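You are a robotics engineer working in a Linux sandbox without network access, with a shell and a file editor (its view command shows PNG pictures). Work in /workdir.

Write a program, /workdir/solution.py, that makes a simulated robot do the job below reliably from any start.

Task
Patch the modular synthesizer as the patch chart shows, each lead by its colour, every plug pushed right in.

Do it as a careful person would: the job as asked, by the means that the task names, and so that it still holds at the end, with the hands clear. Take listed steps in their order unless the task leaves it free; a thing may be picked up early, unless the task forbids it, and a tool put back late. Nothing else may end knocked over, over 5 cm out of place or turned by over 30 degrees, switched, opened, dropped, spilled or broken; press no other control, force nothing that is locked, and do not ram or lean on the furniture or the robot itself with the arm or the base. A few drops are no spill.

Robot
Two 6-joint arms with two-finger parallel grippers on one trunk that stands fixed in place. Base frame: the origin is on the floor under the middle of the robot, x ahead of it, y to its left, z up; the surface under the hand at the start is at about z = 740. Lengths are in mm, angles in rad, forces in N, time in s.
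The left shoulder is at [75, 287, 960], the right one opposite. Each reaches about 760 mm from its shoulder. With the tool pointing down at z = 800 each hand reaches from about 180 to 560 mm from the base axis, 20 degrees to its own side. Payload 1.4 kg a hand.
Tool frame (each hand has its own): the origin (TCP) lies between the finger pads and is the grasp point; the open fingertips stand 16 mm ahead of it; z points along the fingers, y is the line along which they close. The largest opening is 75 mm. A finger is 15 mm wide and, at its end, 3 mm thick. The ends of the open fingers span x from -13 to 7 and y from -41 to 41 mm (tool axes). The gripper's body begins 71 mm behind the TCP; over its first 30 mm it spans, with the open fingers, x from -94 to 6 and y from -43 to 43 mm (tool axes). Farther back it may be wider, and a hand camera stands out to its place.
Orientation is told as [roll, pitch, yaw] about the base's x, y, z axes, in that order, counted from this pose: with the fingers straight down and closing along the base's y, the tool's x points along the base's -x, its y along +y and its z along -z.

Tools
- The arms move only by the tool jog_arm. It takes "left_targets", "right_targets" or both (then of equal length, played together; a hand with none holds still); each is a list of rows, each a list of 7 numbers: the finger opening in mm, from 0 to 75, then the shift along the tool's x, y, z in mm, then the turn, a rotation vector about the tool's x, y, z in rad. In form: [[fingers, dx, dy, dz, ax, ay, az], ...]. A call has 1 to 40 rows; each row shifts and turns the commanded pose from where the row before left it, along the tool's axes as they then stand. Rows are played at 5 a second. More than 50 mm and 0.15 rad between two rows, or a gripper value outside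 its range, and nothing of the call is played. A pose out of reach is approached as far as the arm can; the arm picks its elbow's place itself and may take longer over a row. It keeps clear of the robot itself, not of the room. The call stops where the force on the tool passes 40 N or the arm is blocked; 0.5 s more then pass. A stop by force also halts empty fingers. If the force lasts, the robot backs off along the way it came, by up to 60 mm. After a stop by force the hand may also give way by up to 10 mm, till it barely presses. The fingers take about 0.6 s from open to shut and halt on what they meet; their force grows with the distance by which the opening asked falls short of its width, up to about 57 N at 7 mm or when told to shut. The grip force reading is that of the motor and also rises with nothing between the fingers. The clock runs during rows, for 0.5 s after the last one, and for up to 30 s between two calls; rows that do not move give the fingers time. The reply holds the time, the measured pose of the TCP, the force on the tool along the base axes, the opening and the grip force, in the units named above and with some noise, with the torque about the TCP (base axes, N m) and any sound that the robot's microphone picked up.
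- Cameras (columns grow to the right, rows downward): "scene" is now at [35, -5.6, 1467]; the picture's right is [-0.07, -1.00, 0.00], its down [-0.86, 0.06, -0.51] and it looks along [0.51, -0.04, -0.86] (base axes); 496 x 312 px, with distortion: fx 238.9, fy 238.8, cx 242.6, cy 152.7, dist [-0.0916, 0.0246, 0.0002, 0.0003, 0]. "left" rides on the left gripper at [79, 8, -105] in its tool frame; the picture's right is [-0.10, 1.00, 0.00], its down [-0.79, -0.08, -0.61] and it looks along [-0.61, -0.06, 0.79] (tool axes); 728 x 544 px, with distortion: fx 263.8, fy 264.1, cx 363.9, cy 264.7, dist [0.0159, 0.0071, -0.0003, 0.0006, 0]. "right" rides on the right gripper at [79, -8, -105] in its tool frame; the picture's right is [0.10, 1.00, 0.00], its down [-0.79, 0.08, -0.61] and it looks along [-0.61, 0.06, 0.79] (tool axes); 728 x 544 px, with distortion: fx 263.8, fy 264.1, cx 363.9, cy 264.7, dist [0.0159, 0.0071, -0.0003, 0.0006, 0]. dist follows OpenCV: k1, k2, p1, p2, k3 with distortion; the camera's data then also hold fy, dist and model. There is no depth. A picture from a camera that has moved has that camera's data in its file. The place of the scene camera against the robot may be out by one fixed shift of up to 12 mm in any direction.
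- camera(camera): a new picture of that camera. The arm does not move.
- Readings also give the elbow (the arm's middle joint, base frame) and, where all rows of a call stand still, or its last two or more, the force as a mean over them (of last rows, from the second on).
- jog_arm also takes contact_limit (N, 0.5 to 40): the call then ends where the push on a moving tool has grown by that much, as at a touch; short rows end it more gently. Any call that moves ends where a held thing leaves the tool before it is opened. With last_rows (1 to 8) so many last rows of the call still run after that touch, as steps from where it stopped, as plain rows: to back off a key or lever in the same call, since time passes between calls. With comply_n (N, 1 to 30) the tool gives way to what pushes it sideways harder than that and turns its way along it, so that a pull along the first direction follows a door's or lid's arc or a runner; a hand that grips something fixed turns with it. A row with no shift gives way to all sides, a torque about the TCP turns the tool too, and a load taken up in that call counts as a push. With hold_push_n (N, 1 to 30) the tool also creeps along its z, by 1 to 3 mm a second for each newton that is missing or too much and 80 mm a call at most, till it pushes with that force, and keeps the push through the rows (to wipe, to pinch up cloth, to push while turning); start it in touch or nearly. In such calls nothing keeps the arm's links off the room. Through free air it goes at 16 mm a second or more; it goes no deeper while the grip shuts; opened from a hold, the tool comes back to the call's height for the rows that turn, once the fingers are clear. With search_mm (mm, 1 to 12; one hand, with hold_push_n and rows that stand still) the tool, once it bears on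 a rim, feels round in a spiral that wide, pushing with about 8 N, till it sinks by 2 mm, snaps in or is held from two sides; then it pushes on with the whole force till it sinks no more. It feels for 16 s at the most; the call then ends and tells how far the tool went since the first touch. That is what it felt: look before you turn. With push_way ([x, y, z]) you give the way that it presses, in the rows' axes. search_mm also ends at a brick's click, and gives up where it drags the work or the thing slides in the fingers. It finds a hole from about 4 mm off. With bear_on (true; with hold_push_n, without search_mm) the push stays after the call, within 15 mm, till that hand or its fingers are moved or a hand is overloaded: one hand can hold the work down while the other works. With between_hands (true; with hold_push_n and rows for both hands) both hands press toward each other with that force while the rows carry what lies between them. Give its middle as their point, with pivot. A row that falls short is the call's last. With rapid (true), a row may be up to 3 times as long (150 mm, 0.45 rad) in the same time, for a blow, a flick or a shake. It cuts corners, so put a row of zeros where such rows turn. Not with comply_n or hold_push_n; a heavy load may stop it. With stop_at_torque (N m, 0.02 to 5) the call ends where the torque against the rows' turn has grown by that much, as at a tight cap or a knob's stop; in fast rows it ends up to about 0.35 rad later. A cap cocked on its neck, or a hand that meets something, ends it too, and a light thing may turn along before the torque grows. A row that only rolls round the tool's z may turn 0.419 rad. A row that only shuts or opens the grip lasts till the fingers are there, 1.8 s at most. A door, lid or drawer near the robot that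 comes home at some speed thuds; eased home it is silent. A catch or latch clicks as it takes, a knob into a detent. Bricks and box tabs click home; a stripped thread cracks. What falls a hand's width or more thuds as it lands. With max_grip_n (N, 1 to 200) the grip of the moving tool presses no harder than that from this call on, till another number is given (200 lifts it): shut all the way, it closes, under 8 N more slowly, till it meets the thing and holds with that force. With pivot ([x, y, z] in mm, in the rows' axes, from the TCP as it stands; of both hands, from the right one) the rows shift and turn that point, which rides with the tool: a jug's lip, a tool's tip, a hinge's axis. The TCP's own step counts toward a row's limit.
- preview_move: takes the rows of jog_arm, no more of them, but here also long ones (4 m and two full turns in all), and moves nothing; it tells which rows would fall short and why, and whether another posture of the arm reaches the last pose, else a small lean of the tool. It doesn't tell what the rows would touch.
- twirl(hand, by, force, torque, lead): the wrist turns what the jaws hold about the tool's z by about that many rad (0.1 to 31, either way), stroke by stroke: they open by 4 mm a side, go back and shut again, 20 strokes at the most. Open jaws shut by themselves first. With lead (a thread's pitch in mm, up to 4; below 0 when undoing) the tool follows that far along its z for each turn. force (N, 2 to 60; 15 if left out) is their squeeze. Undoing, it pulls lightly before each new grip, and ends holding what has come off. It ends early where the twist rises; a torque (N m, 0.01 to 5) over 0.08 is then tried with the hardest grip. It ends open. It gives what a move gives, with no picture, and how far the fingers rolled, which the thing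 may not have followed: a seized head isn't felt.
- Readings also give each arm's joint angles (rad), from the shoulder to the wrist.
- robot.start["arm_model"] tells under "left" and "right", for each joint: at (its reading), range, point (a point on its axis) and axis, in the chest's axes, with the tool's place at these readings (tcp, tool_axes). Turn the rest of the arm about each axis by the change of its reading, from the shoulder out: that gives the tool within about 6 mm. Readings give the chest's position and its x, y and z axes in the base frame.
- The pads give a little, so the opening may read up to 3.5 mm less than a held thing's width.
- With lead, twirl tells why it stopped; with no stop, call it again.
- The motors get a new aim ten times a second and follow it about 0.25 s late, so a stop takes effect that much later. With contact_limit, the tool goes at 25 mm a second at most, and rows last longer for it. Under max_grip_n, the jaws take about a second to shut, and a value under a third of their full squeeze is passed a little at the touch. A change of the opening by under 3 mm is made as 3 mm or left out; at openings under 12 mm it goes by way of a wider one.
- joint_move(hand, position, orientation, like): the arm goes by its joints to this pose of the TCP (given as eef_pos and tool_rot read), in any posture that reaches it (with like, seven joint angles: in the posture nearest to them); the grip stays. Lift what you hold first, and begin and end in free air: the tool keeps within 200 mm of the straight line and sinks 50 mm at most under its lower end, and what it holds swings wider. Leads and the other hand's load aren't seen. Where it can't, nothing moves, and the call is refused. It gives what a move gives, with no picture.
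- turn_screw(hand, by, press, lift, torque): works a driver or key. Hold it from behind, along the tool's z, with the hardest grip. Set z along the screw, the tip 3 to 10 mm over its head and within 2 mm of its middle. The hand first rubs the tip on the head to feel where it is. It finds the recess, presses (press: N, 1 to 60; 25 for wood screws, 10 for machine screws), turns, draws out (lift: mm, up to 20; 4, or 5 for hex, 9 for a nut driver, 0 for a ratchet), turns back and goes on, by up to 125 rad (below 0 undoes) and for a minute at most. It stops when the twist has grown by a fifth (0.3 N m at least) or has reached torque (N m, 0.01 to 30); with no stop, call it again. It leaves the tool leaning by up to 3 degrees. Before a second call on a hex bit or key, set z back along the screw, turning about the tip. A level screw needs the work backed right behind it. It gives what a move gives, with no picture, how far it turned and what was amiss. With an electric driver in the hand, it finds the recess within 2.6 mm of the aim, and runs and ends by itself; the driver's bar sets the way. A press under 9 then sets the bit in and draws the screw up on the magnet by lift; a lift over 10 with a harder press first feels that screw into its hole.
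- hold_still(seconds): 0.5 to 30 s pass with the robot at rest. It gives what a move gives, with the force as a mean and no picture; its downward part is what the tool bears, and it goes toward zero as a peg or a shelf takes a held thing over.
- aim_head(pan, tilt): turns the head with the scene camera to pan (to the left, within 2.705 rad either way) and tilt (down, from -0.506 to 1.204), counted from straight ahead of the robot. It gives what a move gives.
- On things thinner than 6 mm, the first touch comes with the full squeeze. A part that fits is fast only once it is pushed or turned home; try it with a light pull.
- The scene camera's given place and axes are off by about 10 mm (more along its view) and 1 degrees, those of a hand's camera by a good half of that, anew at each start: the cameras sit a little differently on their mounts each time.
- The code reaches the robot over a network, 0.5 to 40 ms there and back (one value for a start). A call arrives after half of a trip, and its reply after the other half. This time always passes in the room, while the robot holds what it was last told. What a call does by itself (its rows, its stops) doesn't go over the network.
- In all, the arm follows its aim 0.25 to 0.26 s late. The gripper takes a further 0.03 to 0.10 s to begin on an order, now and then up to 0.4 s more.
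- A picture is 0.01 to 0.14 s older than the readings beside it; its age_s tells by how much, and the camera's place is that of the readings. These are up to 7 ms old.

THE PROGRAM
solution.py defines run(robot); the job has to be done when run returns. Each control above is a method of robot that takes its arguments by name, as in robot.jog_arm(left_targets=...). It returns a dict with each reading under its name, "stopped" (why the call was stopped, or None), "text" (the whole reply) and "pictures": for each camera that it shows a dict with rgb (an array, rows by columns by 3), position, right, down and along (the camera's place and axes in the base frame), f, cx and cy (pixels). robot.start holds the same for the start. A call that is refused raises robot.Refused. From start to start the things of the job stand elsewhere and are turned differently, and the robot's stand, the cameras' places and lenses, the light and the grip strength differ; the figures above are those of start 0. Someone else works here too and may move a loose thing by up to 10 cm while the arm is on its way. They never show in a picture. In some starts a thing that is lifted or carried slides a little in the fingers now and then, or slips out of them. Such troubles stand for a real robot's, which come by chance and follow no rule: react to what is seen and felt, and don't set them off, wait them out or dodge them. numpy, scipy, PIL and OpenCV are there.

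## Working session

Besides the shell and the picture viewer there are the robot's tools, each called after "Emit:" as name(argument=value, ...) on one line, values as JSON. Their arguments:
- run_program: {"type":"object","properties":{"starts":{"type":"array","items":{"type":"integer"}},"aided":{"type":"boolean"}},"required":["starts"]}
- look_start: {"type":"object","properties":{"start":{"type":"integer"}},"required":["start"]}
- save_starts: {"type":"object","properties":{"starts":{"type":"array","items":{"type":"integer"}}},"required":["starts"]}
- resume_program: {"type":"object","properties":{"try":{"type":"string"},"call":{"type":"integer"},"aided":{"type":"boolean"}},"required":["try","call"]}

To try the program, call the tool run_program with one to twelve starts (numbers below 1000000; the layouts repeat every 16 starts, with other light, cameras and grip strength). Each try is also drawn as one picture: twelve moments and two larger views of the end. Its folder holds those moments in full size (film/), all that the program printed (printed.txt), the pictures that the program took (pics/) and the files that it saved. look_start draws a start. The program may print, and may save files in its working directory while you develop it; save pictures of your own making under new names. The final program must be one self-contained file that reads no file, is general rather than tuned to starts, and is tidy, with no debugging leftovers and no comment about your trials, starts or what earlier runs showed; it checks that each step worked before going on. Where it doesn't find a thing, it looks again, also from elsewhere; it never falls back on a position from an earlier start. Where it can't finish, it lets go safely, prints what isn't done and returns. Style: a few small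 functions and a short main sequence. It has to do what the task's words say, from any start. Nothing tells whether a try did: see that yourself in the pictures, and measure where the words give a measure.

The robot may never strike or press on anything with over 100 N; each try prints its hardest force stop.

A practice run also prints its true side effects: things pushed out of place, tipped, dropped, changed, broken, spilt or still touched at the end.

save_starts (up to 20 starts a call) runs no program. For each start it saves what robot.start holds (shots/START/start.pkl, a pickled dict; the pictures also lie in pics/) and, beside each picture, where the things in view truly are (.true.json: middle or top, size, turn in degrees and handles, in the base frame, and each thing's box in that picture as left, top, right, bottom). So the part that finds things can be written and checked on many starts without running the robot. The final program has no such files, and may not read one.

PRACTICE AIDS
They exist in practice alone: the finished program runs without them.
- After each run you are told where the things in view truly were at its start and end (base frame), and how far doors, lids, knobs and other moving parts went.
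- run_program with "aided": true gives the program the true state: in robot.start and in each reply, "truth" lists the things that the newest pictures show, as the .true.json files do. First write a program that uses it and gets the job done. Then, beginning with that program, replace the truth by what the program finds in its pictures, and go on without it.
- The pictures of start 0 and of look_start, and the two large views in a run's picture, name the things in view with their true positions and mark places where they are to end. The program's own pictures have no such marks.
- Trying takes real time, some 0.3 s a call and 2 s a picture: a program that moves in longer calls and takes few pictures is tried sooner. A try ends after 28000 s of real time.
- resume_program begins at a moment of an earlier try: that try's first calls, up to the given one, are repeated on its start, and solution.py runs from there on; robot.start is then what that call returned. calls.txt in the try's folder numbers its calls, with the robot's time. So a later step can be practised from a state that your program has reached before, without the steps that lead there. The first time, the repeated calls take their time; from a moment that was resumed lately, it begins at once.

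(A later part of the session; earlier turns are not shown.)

```bash
cd /workdir; cat src/a_geom.py src/b_world.py src/c_view.py
```

```text
"""Patch the modular synthesizer as its patch chart shows.

Everything is reckoned in the panel's frame: origin in the middle of the panel's top, x toward the knobs,
y to the left, z up. Lengths are in mm.
"""
import contextlib
import functools
import itertools

import cv2
import numpy as np
from scipy.sparse.csgraph import dijkstra
from scipy.spatial.distance import cdist
from scipy.spatial.transform import Rotation

DOWN = np.diag([-1.0, 1.0, -1.0])
UP = np.array([0.0, 0.0, 1.0])
TRUNK = [((-500, -426, 0), (162, 426, 860)), ((-500, -90, 0), (20, 90, 2000))]    # boxes in the base frame


# ---------------------------------------------------------------- geometry

def unit(v):
    return v / (np.linalg.norm(v, axis=-1, keepdims=True) + 1e-12)


def rot(vector):
    return Rotation.from_rotvec(vector).as_matrix()


def rotvec(R):
    return Rotation.from_matrix(R).as_rotvec()


def euler(axes, *angles):
    return Rotation.from_euler(axes, np.stack(np.broadcast_arrays(*angles), -1)).as_matrix()


def pose(R, place, point=(0, 0, 0)):
    """The pose, or poses, with axes R that bring the own `point` to `place`."""
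    p = place - (R @ np.asarray(point, float)[..., None])[..., 0]
    T = np.zeros(p.shape[:-1] + (4, 4))
    T[..., :3, :3], T[..., :3, 3], T[..., 3, 3] = R, p, 1
    return T


def shifted(T, by):
    return pose(T[..., :3, :3], T[..., :3, 3] + by)


def nudged(T, d):
    return pose(rot(d[:3]) @ T[:3, :3], T[:3, 3] + d[3:])


def between(A, B):
    """The turn and the shift that lead from pose A to pose B."""
    return np.r_[rotvec(B[:3, :3] @ A[:3, :3].T), B[:3, 3] - A[:3, 3]]


def apply(T, points):
    moved = np.atleast_2d(points) @ np.swapaxes(T[..., :3, :3], -1, -2) + T[..., None, :3, 3]
    return moved[..., 0, :] if np.ndim(points) == 1 else moved


def inv(T):
    return np.linalg.inv(T)


def leaning(heading, lean):
    """Tool axes with the fingers leaning from straight down toward `heading`, the camera behind them."""
    return euler('ZY', np.radians(heading), -np.radians(lean)) @ DOWN


def grid(*axes):
    return np.stack(np.meshgrid(*axes, indexing='ij'), -1).reshape(-1, len(axes)).astype(float)


class Linkage:
    """Closed-form kinematics of one arm, in the base frame."""
    UPPER, FORE, BEND, WRIST, TCP = 264.0, 252.25, 0.2402, 74.1, np.array([44.0, 0.0, 166.3])
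    LOW = np.array([-2.0, -0.4, 0.52, -1.44, 0.15, -1.98])
    HIGH = np.array([2.0, 1.95, 2.75, 1.44, 2.99, 1.98])
    LEVERS = np.array([500, 500, 400, 350, 350, 300])    # about how far the hand goes for each joint's radian
    # Balls that fill the forearm and the wrist (link, place across and along it) and the hand, and their radii.
    LINKS = np.array([(0, -51, 20), (0, -30, 145), (0, -7, 216), (0, 0, 256), (1, 0, 65), (1, -66, 72)])
    HAND = np.array([(-42, 0, -151), (-45, 0, -65), (86, 0, -118), *grid((-80, -9), (-54, 54), [-58]), *grid([-5], (-36, 36), [5])])
    RADII = np.array([86, 40, 44, 52, 37, 37, 33, 40, 10, 14, 14, 14, 14, 10, 10])

    def __init__(self, side):
        self.foot = np.array([60.1, 300.0 * side, 960.0])

    def reach_out(self, q):
        """The elbow, the forearm's end and the wrist's centre."""
        fore = q[..., 1] + q[..., 2] - self.BEND
        angles = np.stack([q[..., 1], fore, fore + self.BEND + q[..., 3]], -1)
        lengths = np.array([self.UPPER, self.FORE, self.WRIST])
        out, up = 20 + np.cumsum(lengths * np.sin(angles), -1), np.cumsum(lengths * np.cos(angles), -1)
        return self.foot + np.stack([out * np.cos(q[..., :1]), out * np.sin(q[..., :1]), up], -1)

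    def fk(self, q):
        R = euler('ZYX', q[..., 0], q[..., 1:4].sum(-1) - np.pi, np.pi / 2 - q[..., 4]) @ leaning(-np.degrees(q[..., 5]), 0)
        return pose(R, self.reach_out(q)[..., 2, :], -self.TCP)

    def balls(self, q):
        points, (link, x, z) = self.reach_out(q), self.LINKS.T
        along = unit(np.diff(points, axis=-2))[..., link, :]
        across = np.cross(unit(np.cross(UP, points[..., 2:, :] - self.foot)), along)
        return np.concatenate([points[..., link, :] + x[:, None] * across + z[:, None] * along, apply(self.fk(q), self.HAND)], -2)

    def room(self, q, others):
        """How far the arm is from being stopped short of the trunk or of the other arm's balls."""
        balls = self.balls(q)
        gaps = (np.linalg.norm(balls[..., None, :] - others, axis=-1) - self.RADII).min(-1)
        return (np.minimum(gaps, distance(balls, TRUNK)) - self.RADII).min(-1) - 10

    def ik(self, T):
        w = apply(T, -self.TCP) - self.foot
        q1 = np.arctan2(w[..., 1], w[..., 0])
        pitch, side, roll = Rotation.from_matrix(euler('ZY', -q1, 0) @ T[..., :3, :3] @ DOWN).as_euler('YXZ').T
        out = np.hypot(w[..., 0], w[..., 1]) - 20 + self.WRIST * np.sin(pitch)
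        up = w[..., 2] + self.WRIST * np.cos(pitch)
        cos = (out ** 2 + up ** 2 - self.UPPER ** 2 - self.FORE ** 2) / (2 * self.UPPER * self.FORE)
        bend = np.arccos(np.clip(cos, -1, 1)) - np.maximum(cos - 1, 0)
        q2 = np.arctan2(out, up) - np.arctan2(self.FORE * np.sin(bend), self.UPPER + self.FORE * np.cos(bend))
        q3 = bend + self.BEND
        return np.stack([q1, q2, q3, pitch + np.pi - q2 - q3, np.pi / 2 - side, -roll], -1)

    def slack(self, q):
        """How far the joints are from their nearest limit; below 0 the pose is out of reach."""
        return np.minimum(q - self.LOW, self.HIGH - q).min(-1)

    def slopes(self, q, point):
        """How the tool's `point` moves with each joint."""
        return (apply(self.fk(q + 1e-5 * np.eye(6)), point) - apply(self.fk(q), point)).T / 1e-5


def tool_reading(reply, hand):
    return pose(euler('xyz', *reply[hand + '_tool_rot']) @ DOWN, np.array(reply[hand + '_eef_pos']))


# ---------------------------------------------------------------- the synthesizer, the plugs and the gripper

PANEL_HEIGHT, TABLE = 790.0, -50.0
JACKS = np.array([(x, 160 - 80 * module + y, 0.6) for module in range(5)
                  for x, y in ((-39.25, 20), (-39.25, -20), (-1.25, 0))])
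# Each lead's jacks. In this order, no plug in the front row stands in the way of a later one in the back row.
CHART = {'red': (0, 5), 'yellow': (1, 8), 'blue': (4, 11), 'pink': (7, 14), 'green': (10, 12)}
RADIUS, SLEEVE, PIN = 5.5, 13.0, 27.0    # a plug's radius; from its sleeve's middle to the sleeve's end and the pin's tip
HOLD = np.array([-1.0, 0.0, 11.0])       # where a plug is gripped, in the tool's frame
BEHIND = 2.5                             # how far that is behind the sleeve's middle

# Obstacles are boxes, from their lowest to their highest corner: table, case, knobs, chart, tape recorder.
FIXTURES = [((-2000, -2000, -500), (2000, 2000, TABLE)), ((-66, -215, -99), (66, 215, 1)),
            ((24, -190, -99), (44, 190, 11)), ((260, -350, -99), (400, 350, 300)), ((-150, 480, -99), (400, 900, 80))]

# Sections through a finger: z, x of its back, thickness at the front and at the back.
FINGER = [(16, -8, 3, 3), (-10, -30, 8, 9), (-38, -60, 19, 27), (-50, -95, 23, 33), (-70, -95, 23, 33)]
HOUSING = [((-94, 6), (-44, 44), (-94, -70)), ((-79, -9), (-35, 35), (-200, -94)),
           ((-9, 73), (-12, 12), (-128, -116)), ((73, 97), (-22, 22), (-128, -102))]


def gripper_blocks(gap):
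    """The gripper as blocks of eight corners in the tool's frame; the camera and its stalk come last."""
    sections = np.array([[(6, 0, z), (6, front, z), (x, 0, z), (x, back, z)] for z, x, front, back in FINGER], float)
    finger = np.concatenate([sections[:-1], sections[1:]], 1) + [0, gap / 2, 0]
    return np.concatenate([finger, finger * [1, -1, 1], [grid(*box) for box in HOUSING]])


@functools.lru_cache()
def gripper_points(gap):
    u = grid(*[np.linspace(0, 1, 4)] * 3)[:, None]
    weights = np.where(grid(*[(0, 1)] * 3), u, 1 - u).prod(-1)
    return (weights @ gripper_blocks(gap)).reshape(-1, 3)


def distance(points, boxes):
    """How far the points are outside the nearest box."""
    x, y, z = np.moveaxis(points, -1, 0).astype(np.float32, order='C')
    nearest = np.inf
    for (x0, y0, z0), (x1, y1, z1) in np.float32(boxes):
        across = np.maximum(np.maximum(x0 - x, x - x1), np.maximum(y0 - y, y - y1))
        nearest = np.minimum(nearest, np.maximum(across, np.maximum(z0 - z, z - z1)))
    return nearest


def clearance(T, gap, boxes):
    """The room that the gripper has at the poses T. Its fingertips may touch what is under them."""
    points = gripper_points(gap)
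    return distance(apply(T, points) + np.outer(np.clip(points[:, 2] + 6, 0, 12), UP), boxes).min(-1)


# ---------------------------------------------------------------- pictures and the panel in them

def camera_pose(picture):
    u, _, vt = np.linalg.svd(np.array([picture['right'], picture['down'], picture['along']]).T)
    return pose(u @ vt, np.array(picture['position']))


class View:
    """A picture, the pose T of its camera and a mask of what the robot itself doesn't hide."""

    def __init__(self, picture, T):
        self.T, self.K = T, np.array([[picture['f'], 0, picture['cx']], [0, picture['fy'], picture['cy']], [0, 0, 1]])
        source = cv2.initUndistortRectifyMap(self.K, np.array(picture['dist']), None, self.K, picture['rgb'].shape[1::-1], cv2.CV_32F)
        smooth = cv2.GaussianBlur(picture['rgb'].astype(np.float32), (0, 0), 0.6)
        self.image = cv2.remap(smooth, *source, cv2.INTER_LINEAR, borderMode=cv2.BORDER_REPLICATE)
        self.log = np.log(self.image + 8)
        self.tint = self.log[..., ::2] - self.log[..., 1:2]
        self.free = cv2.remap(np.ones_like(source[0]), *source, cv2.INTER_NEAREST)

    def project(self, points, T=None):
        P = (self.K @ inv(self.T if T is None else T)[:3]).astype(points.dtype)
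        u, v, w = P[:, :3] @ points.reshape(-1, 3).T + P[:, 3:]
        return np.stack([u, v] / np.maximum(w, 1), -1).reshape(points.shape[:-1] + (2,))

    def slopes(self, points, T):
        """Where the points are seen, and how that changes as the camera turns and shifts."""
        at = self.project(points, T)
        return at, np.stack([self.project(points, nudged(T, d)) - at for d in 1e-4 * np.eye(6)], -1) / 1e-4

    def cover(self, blocks):
        """A mask that is 0 where these convex sets of points show."""
        mask = np.ones_like(self.free)
        for block in blocks:
            block = block[apply(inv(self.T), block)[:, 2] > 5]
            if len(block):
                cv2.fillConvexPoly(mask, cv2.convexHull(self.project(block).clip(-9000, 9000).round().astype(np.int32)), 0)
        return mask

    def layers(self, image):
        """The image for points above the panel, and for those below it, which the synthesizer's case may hide."""
        return np.dstack([image, image * self.cover([grid(np.linspace(-66, 66, 12), np.linspace(-215, 215, 40), [0])])])

    def read(self, layers, points):
        values = sample(layers, self.project(points))
        return np.where(points[..., 2] < -2, values[..., 1], values[..., 0])


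def sample(image, pixels):
    values = cv2.remap(image, pixels.reshape(len(pixels), -1, 2).astype(np.float32), None, cv2.INTER_LINEAR)
    return values.reshape(pixels.shape[:-1] + image.shape[2:])


def find_panel(view):
    """The panel's pose in the base frame by its pattern of light and dark modules, and how well that fits."""
    cell, cheek, modules = 4.0, (70, 45, 30), [(170, 155, 140), (150, 150, 155), (60, 75, 105), (55, 55, 60)]
    pattern = np.full((40, 108, 3), cheek, np.float32)
    pattern[36:] = 150, 115, 70
    for i, shade in enumerate((0, 2, 1, 3, 0)):
        pattern[4:36, 4 + 20 * i:24 + 20 * i] = modules[shade]
    ground = grid(np.arange(100, 850, cell), np.arange(-800, 800, cell), [0]).reshape(-1, 400, 3)
    best = (-1, None)
    for yaw in np.radians(np.arange(-75, 76, 2.5)):
        frame = pose(rot(yaw * UP), PANEL_HEIGHT * UP)
        above = sample(view.log, view.project(apply(frame, ground)))
        _, fit, _, (col, row) = cv2.minMaxLoc(cv2.matchTemplate(above, np.log(pattern + 8), cv2.TM_CCOEFF_NORMED))
        if fit > best[0]:
            best = fit, pose(frame[:3, :3], apply(frame, ground[row, col] + cell * np.array([19.5, 53.5, 0])))
    return best


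def panel_edges():
    """Points on the panel's edges, the way to their brighter side and the colour channel that shows it."""
    rows = [(x, y, 0, 0, side, 0, 0) for y, side in ((120, 1), (40, -1), (-40, 1), (-120, -1)) for x in range(-61, 62, 5)]
    for y in grid((160, 0, -160), range(-35, 36, 5)).sum(1):
        rows += [(-64.25, y, -0.7, 1, 0, 0, 2), (65.1, y, 0.7, -1, 0, 0, 2)]
    rows = np.array(rows)
    return rows[:, :3], rows[:, 3:6], rows[:, 6].astype(int)


EDGE_AT, EDGE_SIDE, EDGE_CHANNEL = panel_edges()


def edge_profiles(view, T, reach):
    """The rise in brightness across each edge point, by half pixels; how the points move; which are in view."""
    at, slopes = view.slopes(EDGE_AT, T)
    along = unit(view.project(EDGE_AT + np.cross(EDGE_SIDE, 0.5 * UP), T) - at)
    across = along[:, ::-1] * [-1, 1]
    across *= np.sign(((view.project(EDGE_AT + 0.5 * EDGE_SIDE, T) - at) * across).sum(1, keepdims=True))
    line = at[:, None] + np.arange(-reach - 2, reach + 2.1, 0.5)[:, None] * across[:, None]
    profile = sum(sample(view.log, line + k * along[:, None]) for k in (-1.5, 0, 1.5)) / 3
    light = np.exp(profile[np.arange(len(at)), :, EDGE_CHANNEL])
    rise = 2 * (light[:, 6:-2] - light[:, 2:-6]) / (light[:, 8:] + light[:, :-8])
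    seen = (sample(view.free, line) > 0.9) & (apply(inv(T), EDGE_AT)[:, 2:] > 30)
    seen = seen[:, 8:] & seen[:, :-8]
    return rise * seen, np.einsum('ij,ijk->ik', across, slopes), seen[:, 2 * reach]


def hole_centres(view, T):
    """The jacks whose holes show, and the holes' pixels."""
    offsets = grid(np.linspace(-4, 4, 33), np.linspace(-4, 4, 33), [0])
    radius = np.linalg.norm(offsets, axis=1)
    pixels = view.project(JACKS[:, None] + offsets, T)
    light = sample(view.image, pixels).max(-1)
    rim, dark = np.percentile(light[:, radius > 3], 25, axis=1), light[:, radius < 2.5].min(1)
    size = np.linalg.svd(pixels[:, [32, -33]] - pixels[:, :1], compute_uv=False)[:, 1]
    shows = (sample(view.free, pixels) > 0.9).all(1) & (dark < 0.7 * rim) & (rim - dark > 8) & (size > 3.5)
    weight = (np.clip((dark + rim)[:, None] / 2 - light, 0, None) * (radius < 3.8))[shows, :, None]
    return JACKS[shows], (pixels[shows] * weight).sum(1) / weight.sum(1)


def climb(score, cov, rounds, count):
    """The offset from zero with the best score, by ever narrower random draws."""
    draw, mean = np.random.default_rng(0), np.zeros(len(cov))
    for step in range(rounds):
        tries = draw.multivariate_normal(mean, cov, count)
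        best = tries[np.argsort(-score(tries, step))[:count // 12]]
        mean, cov = best.mean(0), 1.25 * np.cov(best.T) + 0.1 * cov
    return mean


def fit_camera(view, doubt, share):
    """The camera's pose by the panel's edges and holes, and its covariance; None unless this share of the edges fits."""
    rise, slopes, _ = edge_profiles(view, view.T, 70)
    maps = [cv2.GaussianBlur(np.clip(rise - 0.08, 0, 0.3), (0, 1), blur) for blur in np.geomspace(20, 3, 12)]

    def score(tries, step):
        return maps[step][np.arange(len(rise)), np.clip(np.rint(2 * tries @ slopes.T).astype(int) + 140, 0, 280)].sum(1)

    T = nudged(view.T, climb(score, doubt, 12, 800))
    for reach in (8, 5, 4, 3, 2, 2):
        rise, slopes, seen = edge_profiles(view, T, reach + 1)
        peak = np.argmax(rise[:, 2:-2], 1) + 2
        a, b, c = (rise[np.arange(len(peak)), peak + i] for i in (-1, 0, 1))
        edge = (b > 0.15) & (b >= a) & (b >= c) & (a > 0) & (c > 0)
        jacks, holes = hole_centres(view, T) if reach <= 3 else (JACKS[:0], np.zeros((0, 2)))
        at, hole_slopes = view.slopes(jacks, T)
        A = np.vstack([slopes[edge], hole_slopes.reshape(-1, 6)])
        off = np.r_[((peak + 0.5 * (a - c) / np.minimum(a - 2 * b + c, -1e-6)) / 2 - reach - 1)[edge], (holes - at).ravel()]
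        worth, d = np.r_[np.ones(edge.sum()), np.full(holes.size, 8)], np.zeros(6)
        for _ in range(5):
            weight = worth / (1 + ((off - A @ d) / (0.25 * reach)) ** 2) ** 2
            firmness = A.T @ (A * weight[:, None]) + inv(doubt)
            d = np.linalg.solve(firmness, A.T @ (weight * off) - inv(doubt) @ between(view.T, T))
        T = nudged(T, d)
    fits = (np.abs(off - A @ d) < 0.8)[:edge.sum()].sum()
    view.fit = fits, seen.sum(), len(jacks)
    return (T, inv(firmness)) if fits > share * max(110, seen.sum()) else None
```

```bash
cd /workdir; cat src/d_plug.py src/e_arm.py
```

```text
# ---------------------------------------------------------------- plugs in the pictures

# Colours as (log red/green, log blue/green): the leads, and the wood, panel and wall behind them.
TINTS = {'red': (1.15, -0.17), 'yellow': (0.24, -1.4), 'blue': (-0.33, 0.46), 'green': (-0.75, -0.65), 'pink': (0.68, 0.3)}
BACKDROPS = [(0.22, -0.33), (0.08, -0.08), (0.38, 0.1), (0.55, -0.45)]
BLUE_MODULE, ITS_TINT = grid((-66, 66), (-122, -38), [0]), (-0.2, 0.24)


def colour_map(view, colour):
    """How much each pixel is of the lead's colour, from -1 to 1."""
    red, blue = cv2.split(view.tint)

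    def share(back_red, back_blue):
        way = TINTS[colour][0] - back_red, TINTS[colour][1] - back_blue
        return ((red - back_red) * way[0] + (blue - back_blue) * way[1]) / (way[0] ** 2 + way[1] ** 2 + 1e-3)

    core = np.all([share(*other) > 0.45 for other in BACKDROPS + [t for name, t in TINTS.items() if name != colour]], 0)
    core &= (share(*ITS_TINT) > 0.45) | (view.cover([BLUE_MODULE]) > 0)
    away = cv2.distanceTransform((~core).astype(np.uint8), cv2.DIST_L2, 5)
    weight, *around = (cv2.GaussianBlur(np.float32(away > 2.5) * part, (0, 0), 2) for part in (1, red, blue))
    rim = np.clip((share(*(around / (weight + 1e-6))) - 0.45) / 0.3, -1, 1)
    return view.layers(np.where(away > 2.5, -1, np.where(weight < 0.01, 1, rim)).astype(np.float32))


# Points on a plug's outline (along it, across it, toward its rim), the way out there, and the part: side, end, tail.
OUTLINE = np.array([(s, (5.2 + s / 55) * side, 0, 0, side, 0, 0) for s in (-11, -6, -1, 4, 8, 11.5) for side in (-1, 1)]
                   + [(SLEEVE, t, np.sqrt(27.5 - t * t), 1, 0, 0, 1) for t in (-3.4, -2, -0.7, 0.7, 2, 3.4)]
                   + [(s, (5.4 + s / 7.2) * side, 0, 0, side, 0, 2) for s in (-16, -19, -22, -25) for side in (-1, 1)])


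def agreement(view, colours, middles, axes):
    """How well each outline point lies on an edge of the colour, for plugs with these middles and axes."""
    ray = middles - view.T[:3, 3]
    across = unit(np.cross(axes, ray))
    rim = np.cross(across, axes) * -np.sign((axes * ray).sum(-1, keepdims=True))
    pixel = np.linalg.norm(ray[0]) / view.K[0, 0]
    probes = OUTLINE[:, None, :3] + OUTLINE[:, None, 3:6] * np.array([[-pixel], [pixel], [-2.4], [3]])
    values = view.read(colours, np.float32(middles)[:, None] + np.float32(probes.reshape(-1, 3)) @ np.float32(np.stack([axes, across, rim], 1)))
    return values.reshape(len(ray), -1, 4) @ [0.25, -0.25, 0.25, -0.25]


def plug_frame(axis):
    """Axes with z along the plug and x as far upward as can be."""
    y = unit(np.cross(axis, UP + [1e-3, 0, 0]))
    return np.stack([np.cross(y, axis), y, axis], -1)


class Plug:
    """A plug by its sleeve's middle and its axis toward the pin; `scores` tell how well each sight shows it."""

    def __init__(self, middle, axis, scores=()):
        self.middle, self.axis, self.scores = middle, axis, np.array(scores)

    def moved(self, T):
        return Plug(apply(T, self.middle), T[..., :3, :3] @ self.axis, self.scores)

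    def along(self, mm):
        return self.middle + np.multiply.outer(mm, self.axis)

    def lies(self):
        return self.middle[2] < TABLE + 2 * RADIUS and abs(self.axis[2]) < 0.25

    def score(self):
        """Off the table it takes two sights to place a plug."""
        return np.sort(np.r_[0, self.scores])[-1 if self.lies() else -2]

    def refit(self, sights, spread=(3, 3, 3, 0.25, 0.25), lying=1):
        """The plug near this one that fits best in the sights, pairs of a view and its colour map. The spread is in
        depth, across and along the plug as the last sight shows it, then in tilt, the first two ways."""
        across = unit(np.cross(self.axis, self.middle - sights[-1][0].T[:3, 3]))
        frame = np.array([np.cross(across, self.axis), across, self.axis])

        def vary(d):
            return self.middle + d[:, :3] @ frame, unit(self.axis + d[:, 3:] @ frame[:2])

        def score(d, _):
            middles, axes = vary(d)
            height, tilt = middles[:, 2] - TABLE - RADIUS, np.abs(axes[:, 2])
            unlikely = np.minimum(0.02 * np.abs(height) + 0.4 * tilt, 0.2) + 0.1 * np.maximum(-1.5 - height, 0)
            fit = sum(agreement(*sight, middles, axes).mean(1) for sight in sights)
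            return fit - lying * unlikely - 0.005 * ((d / spread) ** 2).sum(1)

        middles, axes = vary(climb(score, np.diag(np.square(spread)), 9, 240)[None])
        agree = np.array([agreement(*sight, middles, axes)[0] for sight in sights])
        parts = np.sort([agree[:, OUTLINE[:, 6] == part].mean(1) for part in range(3)], 0)
        return Plug(middles[0], axes[0], (parts[0] + parts[1]) / 2)


def sights_of(views, colour):
    return [(view, colour_map(view, colour)) for view in views]


def plug_near(spot, sights):
    """The plug that fits best around this spot, whichever way it points."""
    draw = np.random.default_rng(0)
    axes = unit(draw.normal(size=(1500, 3)) * [1, 1, 0.1 if spot[2] < TABLE + 2 * RADIUS else 1])
    middles = spot + axes * draw.uniform(-12, 12, (1500, 1)) + draw.normal(size=(1500, 3)) * [1.2, 1.2, 0.5]
    best = np.argmax(sum(agreement(*sight, middles, axes).mean(1) for sight in sights))
    fits = [Plug(middles[best], sign * axes[best]).refit(sights) for sign in (1, -1)]
    return max(fits, key=lambda fit: fit.scores.sum())


def stands_out(plug, sights):
    """False if what looks like a plug is only a part of some larger thing of its colour."""
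    view, colours = sights[np.argmax(plug.scores)]
    around = plug.middle + grid(range(-44, 45, 2), range(-44, 45, 2), [0])
    return not plug.lies() or (view.read(colours, around[None]) > 0).mean() < 0.27


def in_line(plug, other, sights):
    """True if the sight that shows the plug best shows the other one at the same spot."""
    best = np.argmax(plug.scores)
    eye = sights[best][0].T[:3, 3]
    return other.scores[best] > 0.4 and np.linalg.norm(np.cross(unit(plug.middle - eye), other.along([-8, 0, 8]) - eye), axis=1).min() < 8


def find_plugs(sights, low, high, allowed, least):
    """The plugs that the sights show between the corners `low` and `high`, where they are `allowed`, and with the
    `least` score or more; the best first."""
    space = np.float32(np.stack(np.meshgrid(*map(np.arange, low, high, (4, 4, 5)), indexing='ij'), -1))
    widths = [np.zeros(space.shape[:3])]
    for view, colours in sights:
        thick = view.layers(cv2.distanceTransform(np.uint8(colours[..., 0] > 0), cv2.DIST_L2, 5))
        radius = view.read(thick, space) * ((space - view.T[:3, 3]) @ view.T[:3, 2]) / view.K[0, 0]
        widths.append(np.minimum(radius, 3 * RADIUS - 1.5 * radius))
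    second, first = np.sort(widths, 0)[-2:]
    width = np.where(space[..., 2] > TABLE + RADIUS, second, np.maximum(0.9 * first, 1.1 * second))
    crowding = cv2.blur(np.float32(width[..., 0] > 3.2), (23, 23))[..., None]
    space, rank, plugs = space[width > 3.2], (width * (1 - crowding) ** 2)[width > 3.2], []
    left = (distance(space, FIXTURES[:2]) > 2) & allowed(space)
    while left.any() and len(plugs) < 10:
        spot = space[np.argmax(rank * left)]
        plugs.append(plug_near(spot, sights))
        left &= np.linalg.norm(space[:, None] - np.vstack([spot, plugs[-1].along([-16, -8, 0, 8])]), axis=-1).min(1) > 11
    plugs.sort(key=lambda plug: np.maximum(plug.scores, 0).sum(), reverse=True)
    plugs = [plug for i, plug in enumerate(plugs) if plug.score() > least and allowed(plug.middle) and stands_out(plug, sights)
             and not any(in_line(plug, better, sights) for better in plugs[:i])]
    return sorted(plugs, key=Plug.score, reverse=True)


def lying_cord(plug, sights):
    """Straight stretches of cord that all the sights show on the table near the plug, as if they were plugs."""
    points = plug.middle * [1, 1, 0] + grid(range(-130, 131, 2), range(-130, 131, 2), [TABLE + 2])
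    points = points[np.min([view.read(colours, points[None])[0] for view, colours in sights], 0) > 0]
    stretches = []
    for point in points[np.linalg.norm(points - plug.middle, axis=1) > 60][::8]:
        near = points[np.linalg.norm(points - point, axis=1) < 16]
        _, spread, ways = np.linalg.svd(near - near.mean(0))
        if len(near) > 12 and spread[1] < 0.25 * spread[0]:
            stretches.append(Plug(near.mean(0) + (RADIUS - 2) * UP, ways[0], [1]))
    return stretches


def trace_cord(plug, sights, other_end):
    """Points along the plug's cord. Where no sight shows it, it is taken to run toward its other end."""
    gaps = [(view, cv2.distanceTransform(np.uint8(colours[..., 0] < 0), cv2.DIST_L2, 5)) for view, colours in sights]
    draw, points, way = np.random.default_rng(0), [plug.along(-24)], -plug.axis
    for _ in range(15):
        ways = unit(way + 0.4 * draw.normal(size=(400, 3)))
        ahead = points[-1] + ways[:, None] * np.linspace(4, 20, 5)[:, None]
        off = sum(np.minimum(sample(gap, view.project(ahead)), 5).mean(1) for view, gap in gaps)
        way = ways[np.argmin(off - ways @ (way + 3.5 * unit(other_end - points[-1])))]
        points.append(points[-1] + 10 * way)
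    return np.array(points)


# ---------------------------------------------------------------- the arms

GAZE = np.array([-0.26, 0, 0.97])    # from a hand's camera to the clear middle of its view, in the tool's frame
CORD, ANYTHING = (1, 5), (1, 75)     # the least and the most that the shut fingers read on these


class Arm:
    """One arm. From its camera's pictures of the panel it learns its own errors: the offsets of its six joints,
    the turn and shift of its camera on the mount, and the turn and shift of the panel."""
    DOUBT = np.diag(np.r_[0.015, 0.02, 0.025, 0.04, 0.04, 0.04, [0.012] * 3, [4] * 3, 0.03, 15, 15, 4] ** 2)
    SLIDE = np.diag(np.r_[[0] * 12, 0.06, 15, 15, 0] ** 2)    # the added doubt when the synthesizer has slid
    WOBBLE = np.diag(np.repeat([0.004, 0.8], 3) ** 2)         # what the errors don't explain of the camera's pose
    FRICTION = np.array([3, 13, 7, 7, 4, 4]) / 1000           # how far the joints trail their aim, rad
    STIFFNESS = np.array([80, 80, 80, 10, 10, 10]) * 1000     # N mm / rad
    PARKED = np.array([0.9, -0.25, 1.9, 1.2, np.pi / 2, 0])

    def __init__(self, robot, hand):
        self.robot, self.hand, self.side = robot, hand, 1 if hand == 'left' else -1
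        self.linkage, self.other = Linkage(self.side), None
        self.parked = self.PARKED * [self.side, 1, 1, 1, 1, 1]
        self.read(robot.start)
        self.aim, self.gap, self.held, self.snapped = self.joints, 75, None, False
        self.given_mount = inv(tool_reading(self.reply, hand)) @ camera_pose(self.reply['pictures'][hand])
        self.given_panel = pose(np.eye(3), PANEL_HEIGHT * UP)
        self.errors, self.cov, self.sag = np.zeros(16), self.DOUBT, np.zeros(6)

    def read(self, reply):
        self.reply, self.joints = reply, self.linkage.ik(tool_reading(reply, self.hand))

    def panel(self, errors=None):
        errors = self.errors if errors is None else errors
        return self.given_panel @ pose(rot(errors[12] * UP), errors[13:])

    def mount(self, errors=None):
        errors = self.errors if errors is None else errors
        return self.given_mount @ pose(rot(errors[6:9]), errors[9:12])

    def tool(self, joints=None, errors=None):
        errors = self.errors if errors is None else errors
        return inv(self.panel(errors)) @ self.linkage.fk((self.joints if joints is None else joints) + errors[:6])

    def camera(self, errors):
        return self.tool(None, errors) @ self.mount(errors)

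    def solve(self, T):
        return self.linkage.ik(self.panel() @ T) - self.errors[:6]

    def slack(self, T):
        return self.linkage.slack(self.solve(T))

    def at(self, point=HOLD):
        return apply(self.tool(), point)

    def shoulder(self):
        return apply(inv(self.panel()), self.linkage.foot)

    def outward(self, places):
        """The headings from the shoulder to these places."""
        way = places - self.shoulder()
        return np.degrees(np.arctan2(way[..., 1], way[..., 0]))

    def width(self):
        return self.reply[self.hand + '_finger_gap']

    def holds(self, widths=(7.5, 12)):
        """True if the fingers are shut on a plug, or on another thing of these widths."""
        return self.gap == 0 and widths[0] < self.width() < widths[1]

    def stays(self):
        """Where the joints are while the other arm works."""
        return self.joints if self.holds() else self.parked

    def learn(self, camera, noise):
        """A Kalman step with this measured pose of the camera."""
        errors = self.errors
        for _ in range(3):
            off = between(self.camera(errors), camera)
            slopes = np.stack([off - between(self.camera(errors + d), camera) for d in 1e-5 * np.eye(16)], 1) / 1e-5
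            gain = self.cov @ slopes.T @ inv(slopes @ self.cov @ slopes.T + noise)
            errors = self.errors + gain @ (off + slopes @ (errors - self.errors))
        self.errors, self.cov = errors, self.cov - gain @ slopes @ self.cov

    def look(self):
        """A view from the hand's camera, placed by the panel where that shows. It also notices if the panel has slid."""
        picture = self.robot.camera(camera=self.hand)['pictures'][self.hand]
        self.joints = self.linkage.ik(camera_pose(picture) @ inv(self.given_mount))
        view, before = View(picture, self.camera(self.errors)), self.panel()
        view.free *= cv2.erode(view.cover(apply(self.tool(), gripper_blocks(self.width())[:10])), None)
        slopes = np.stack([between(view.T, self.camera(self.errors + d)) for d in 1e-5 * np.eye(16)], 1) / 1e-5
        for slid, limit in ((False, 14), (True, 40), (False, 40)):
            cov = self.cov + self.SLIDE * (1 if slid else 0.001)
            doubt = slopes @ cov @ slopes.T + self.WOBBLE
            share = 0.75 if np.trace(doubt) > 120 else 0.42
            fit = fit_camera(view, 3 * doubt + np.diag(np.diag(doubt)) * (not slid), share)
            off = fit and between(view.T, fit[0])
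            if fit: view.off, view.chi, view.slid = off, off @ inv(doubt + fit[1]) @ off, slid
            view.placed = bool(fit) and off @ inv(doubt + fit[1]) @ off < limit
            if view.placed:
                view.T, self.cov = fit[0], cov
                self.learn(view.T, fit[1] + self.WOBBLE)
                if slid:
                    self.other.given_panel = self.panel() @ inv(before) @ self.other.given_panel
                    self.other.cov = self.other.cov + 0.03 * self.SLIDE
                break
        return view

    def rows(self, path):
        poses = self.linkage.fk(np.vstack([self.aim, path]))
        steps = inv(poses[:-1]) @ poses[1:]
        return np.c_[np.full(len(path), self.gap), steps[:, :3, 3], rotvec(steps[:, :3, :3])]

    def grip(self, gap, newtons=200):
        self.gap = gap
        return play({self: [self.aim] * 5}, max_grip_n=newtons)

    def halt(self):
        """Let the arm come to rest and aim it at where it then is."""
        self.read(self.robot.hold_still(seconds=0.5))
        self.aim = self.joints
        position, orientation, like = (self.reply[self.hand + name] for name in ('_eef_pos', '_tool_rot', '_joint angles'))
        with contextlib.suppress(self.robot.Refused):
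            self.read(self.robot.joint_move(hand=self.hand, position=position, orientation=orientation, like=like))

    def line(self, goal):
        """Poses on the way to the goal: the grip goes straight while the joints turn the tool evenly."""
        turns = self.tool(np.linspace(self.joints, self.solve(goal), 25))[:, :3, :3]
        return pose(turns, np.linspace(self.at(), apply(goal, HOLD), 25), HOLD)

    def route(self, goal, boxes, room, others):
        """Joint angles on a way to the goal, with such detours back, sideways and up as keep the strain low."""
        steps = grid(range(13), range(3), range(-1, 3), range(7)).astype(int)
        poses = shifted(self.line(goal)[2 * steps[:, 0]], steps[:, 1:] * [-55, 55 * self.side, 30] @ self.panel()[:3, :3])
        way, strain = self.solve(poses), self.strain(poses, self.gap, boxes, others, room)
        lengths = (1 + cdist(way * Linkage.LEVERS, way * Linkage.LEVERS)) * (cdist(steps, steps, 'chebyshev') == 1)
        start, end = np.flatnonzero(~steps[:, 1:].any(1))[[0, -1]]
        after = dijkstra(lengths * (1 + strain + strain[:, None]), indices=end, return_predecessors=True)[1]
        path = [after[start]]
        while path[-1] != end:
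            path.append(after[path[-1]])
        return way[path] + self.sag

    def cramped(self):
        return self.room(self.tool(), self.other.joints) < 12

    def travel(self, goal, boxes, room, pace):
        """True if the hand has got to the goal. Stopped by the other arm, it draws back and tries once more."""
        for _ in range(2):
            if sweep({self: self.route(goal, boxes, room, self.other.joints)}, pace):
                return True
            if not self.cramped():
                break
            poses = self.tool(self.joints + 0.1 * grid(*[(-1, 0, 1)] * 5, [0]))
            cost = self.strain(poses, self.gap, boxes, self.other.joints) - np.minimum(self.room(poses, self.other.joints), 50)
            sweep({self: [self.solve(poses[np.argmin(cost)])]}, 20)
        return False

    def nudge(self, goal, pace=5):
        """A straight move with allowance for the joints' friction."""
        ahead = self.sag + self.FRICTION * np.clip((self.solve(goal) - self.joints) / 0.006, -1, 1)
        return sweep({self: self.solve(self.line(goal)[4::5]) + ahead}, pace)

    def settle(self, goal, point, tolerance):
        """Bring the tool's `point` to within the tolerance of its place at the goal, in free air."""
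        for _ in range(3):
            if np.linalg.norm((apply(goal, point) - self.at(point)) / tolerance) < 1:
                break
            before = self.joints
            self.nudge(goal)
            lag, moved = self.aim - self.joints, self.joints - before
            self.sag = self.sag + 0.5 * (np.abs(moved) > 0.003) * (lag - self.FRICTION * np.sign(moved) - self.sag)
            self.sag = np.clip(self.sag, lag - 1.2 * self.FRICTION, lag + 1.2 * self.FRICTION).clip(-0.03, 0.03)

    def press(self, poses, point, forces):
        """Follow the poses, a row to each, while the tool's `point` bears on what it touches with these forces."""
        way = self.solve(poses)
        ahead = self.sag + 0.7 * self.FRICTION * np.clip(np.diff(way, axis=0, prepend=way[:1]) / 0.002, -1, 1)
        return play({self: way + ahead + forces @ self.panel()[:3, :3].T @ self.linkage.slopes(way[0], point) / self.STIFFNESS})

    def room(self, poses, others=None):
        """The arm's room at these poses, with the other arm at these joint angles or else parked."""
        return self.linkage.room(self.solve(poses), self.other.linkage.balls(self.other.parked if others is None else others))

    def strain(self, poses, gap, boxes, others=None, room=9):
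        """How much the poses lack of comfortable reach and room; about 10 where either is used up."""
        lack = 1000 * np.maximum(0.1 - self.slack(poses), 0) ** 2 + np.maximum(18 - self.room(poses, others), 0) ** 2 / 25
        lack[lack < 80] += 16 * np.maximum(1 - clearance(poses[lack < 80], gap, boxes) / room, 0) ** 2
        return lack

    def aloft(self, place, pin=(0, 0, 0), others=None):
        """An easy pose with the grip at this place in the air and the held plug's pin as near as can be to that way."""
        turn, lean, roll = grid((-15, 0, 15, 30, 45), range(20, 91, 10), range(-105, 106, 15)).T
        R = leaning(self.outward(place) - self.side * turn, lean) @ euler('Z', np.radians(roll))
        poses = pose(R, place, HOLD)
        cost = np.abs(turn) / 20 + np.abs(lean - 40) / 40 + np.abs(roll) / 60 + 2 * (self.side * roll < 0)
        return poses[np.argmin(cost - 12 * R @ self.held.axis @ pin + self.strain(poses, 10, FIXTURES[:2], others))]

    def viewpoint(self, target, boxes, unlike, turn=0, slant=25, far=280, roll=0):
        """The tool pose that shows the target above the fingertips, from elsewhere than the views that it is to be
        `unlike`, and as near as can be to the wished turn from the arm's own direction (toward its other side),
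        slant from straight down, distance and roll of the camera."""
        change = grid(range(-60, 61, 15), range(-30, 31, 10), range(-40, 121, 40))
        turns, slants, fars = (change + [turn, slant, far]).T
        R = leaning(self.outward(target) - self.side * turns, slants - 15) @ rot(np.radians(roll) * GAZE)
        poses = pose(R, target, self.mount()[:3, 3] + np.outer(fars, GAZE))
        room = np.minimum(clearance(poses, 75, boxes), 30 + self.room(poses, self.other.stays()))
        slack = self.slack(poses)
        cost = np.abs(change) @ [1.5, 1.5, 0.3] + (slack < 0.05) * (1500 - 10000 * slack) + 100 * np.maximum(45 - room, 0)
        for view in unlike:
            cost += 300 * np.maximum(0.6 - np.linalg.norm(R @ GAZE - unit(target - view.T[:3, 3]), axis=1), 0)
        return poses[np.argmin(cost)]


def play(paths, **options):
    """Send the arms' aims along paths of joint angles, a row to each unless it is too far. True if nothing stopped them."""
    steps = np.stack([arm.rows(path)[:, 1:].reshape(-1, 2, 3) for arm, path in paths.items()])
    parts = (np.linalg.norm(steps, axis=3) / (46, 0.138)).max((0, 2)).astype(int) + 1
    paths = {arm: np.concatenate([np.linspace(a, b, n + 1)[1:] for a, b, n in zip([arm.aim, *path], path, parts)])
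             for arm, path in paths.items()}
    mover = next(iter(paths))
    for rows in np.array_split(np.arange(parts.sum()), parts.sum() // 40 + 1):
        try:
            reply = mover.robot.jog_arm(**{arm.hand + '_targets': arm.rows(path[rows]).tolist() for arm, path in paths.items()}, **options)
        except mover.robot.Refused as why:
            note('REFUSED', why)
            return False
        mover.snapped = 'snap' in reply['text']
        if reply['stopped'] or 'out of reach' in reply['text']:
            mover.why = reply['text']
            mover.halt()
            mover.other.halt()
            return False
        for arm in (mover, mover.other):
            arm.read(reply)
        for arm, path in paths.items():
            arm.aim = path[rows[-1]]
    return True


def sweep(corners, pace):
    """Play paths through these joint angles at about `pace` mm a row, easing in and out, unless a wrist would flip over."""
    if any(np.abs(np.diff(way, axis=0)).max(initial=0) > 0.9 for way in corners.values()):
        note('FLIP')
        return False
    corners = {arm: np.vstack([arm.aim, np.clip(way, Linkage.LOW - 0.04, Linkage.HIGH + 0.04)]) for arm, way in corners.items()}
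    lengths = {arm: np.r_[0, np.cumsum(np.linalg.norm(np.diff(way, axis=0) * Linkage.LEVERS, axis=1))] + 1e-9
               for arm, way in corners.items()}
    t = np.linspace(0, 1, int(1.3 * max(length[-1] for length in lengths.values()) / pace) + 3)[1:]
    share = 0.5 * t + 0.5 * t * t * (3 - 2 * t)
    return play({arm: np.stack([np.interp(share * lengths[arm][-1], lengths[arm], angles) for angles in way.T], 1)
                 for arm, way in corners.items()})
```

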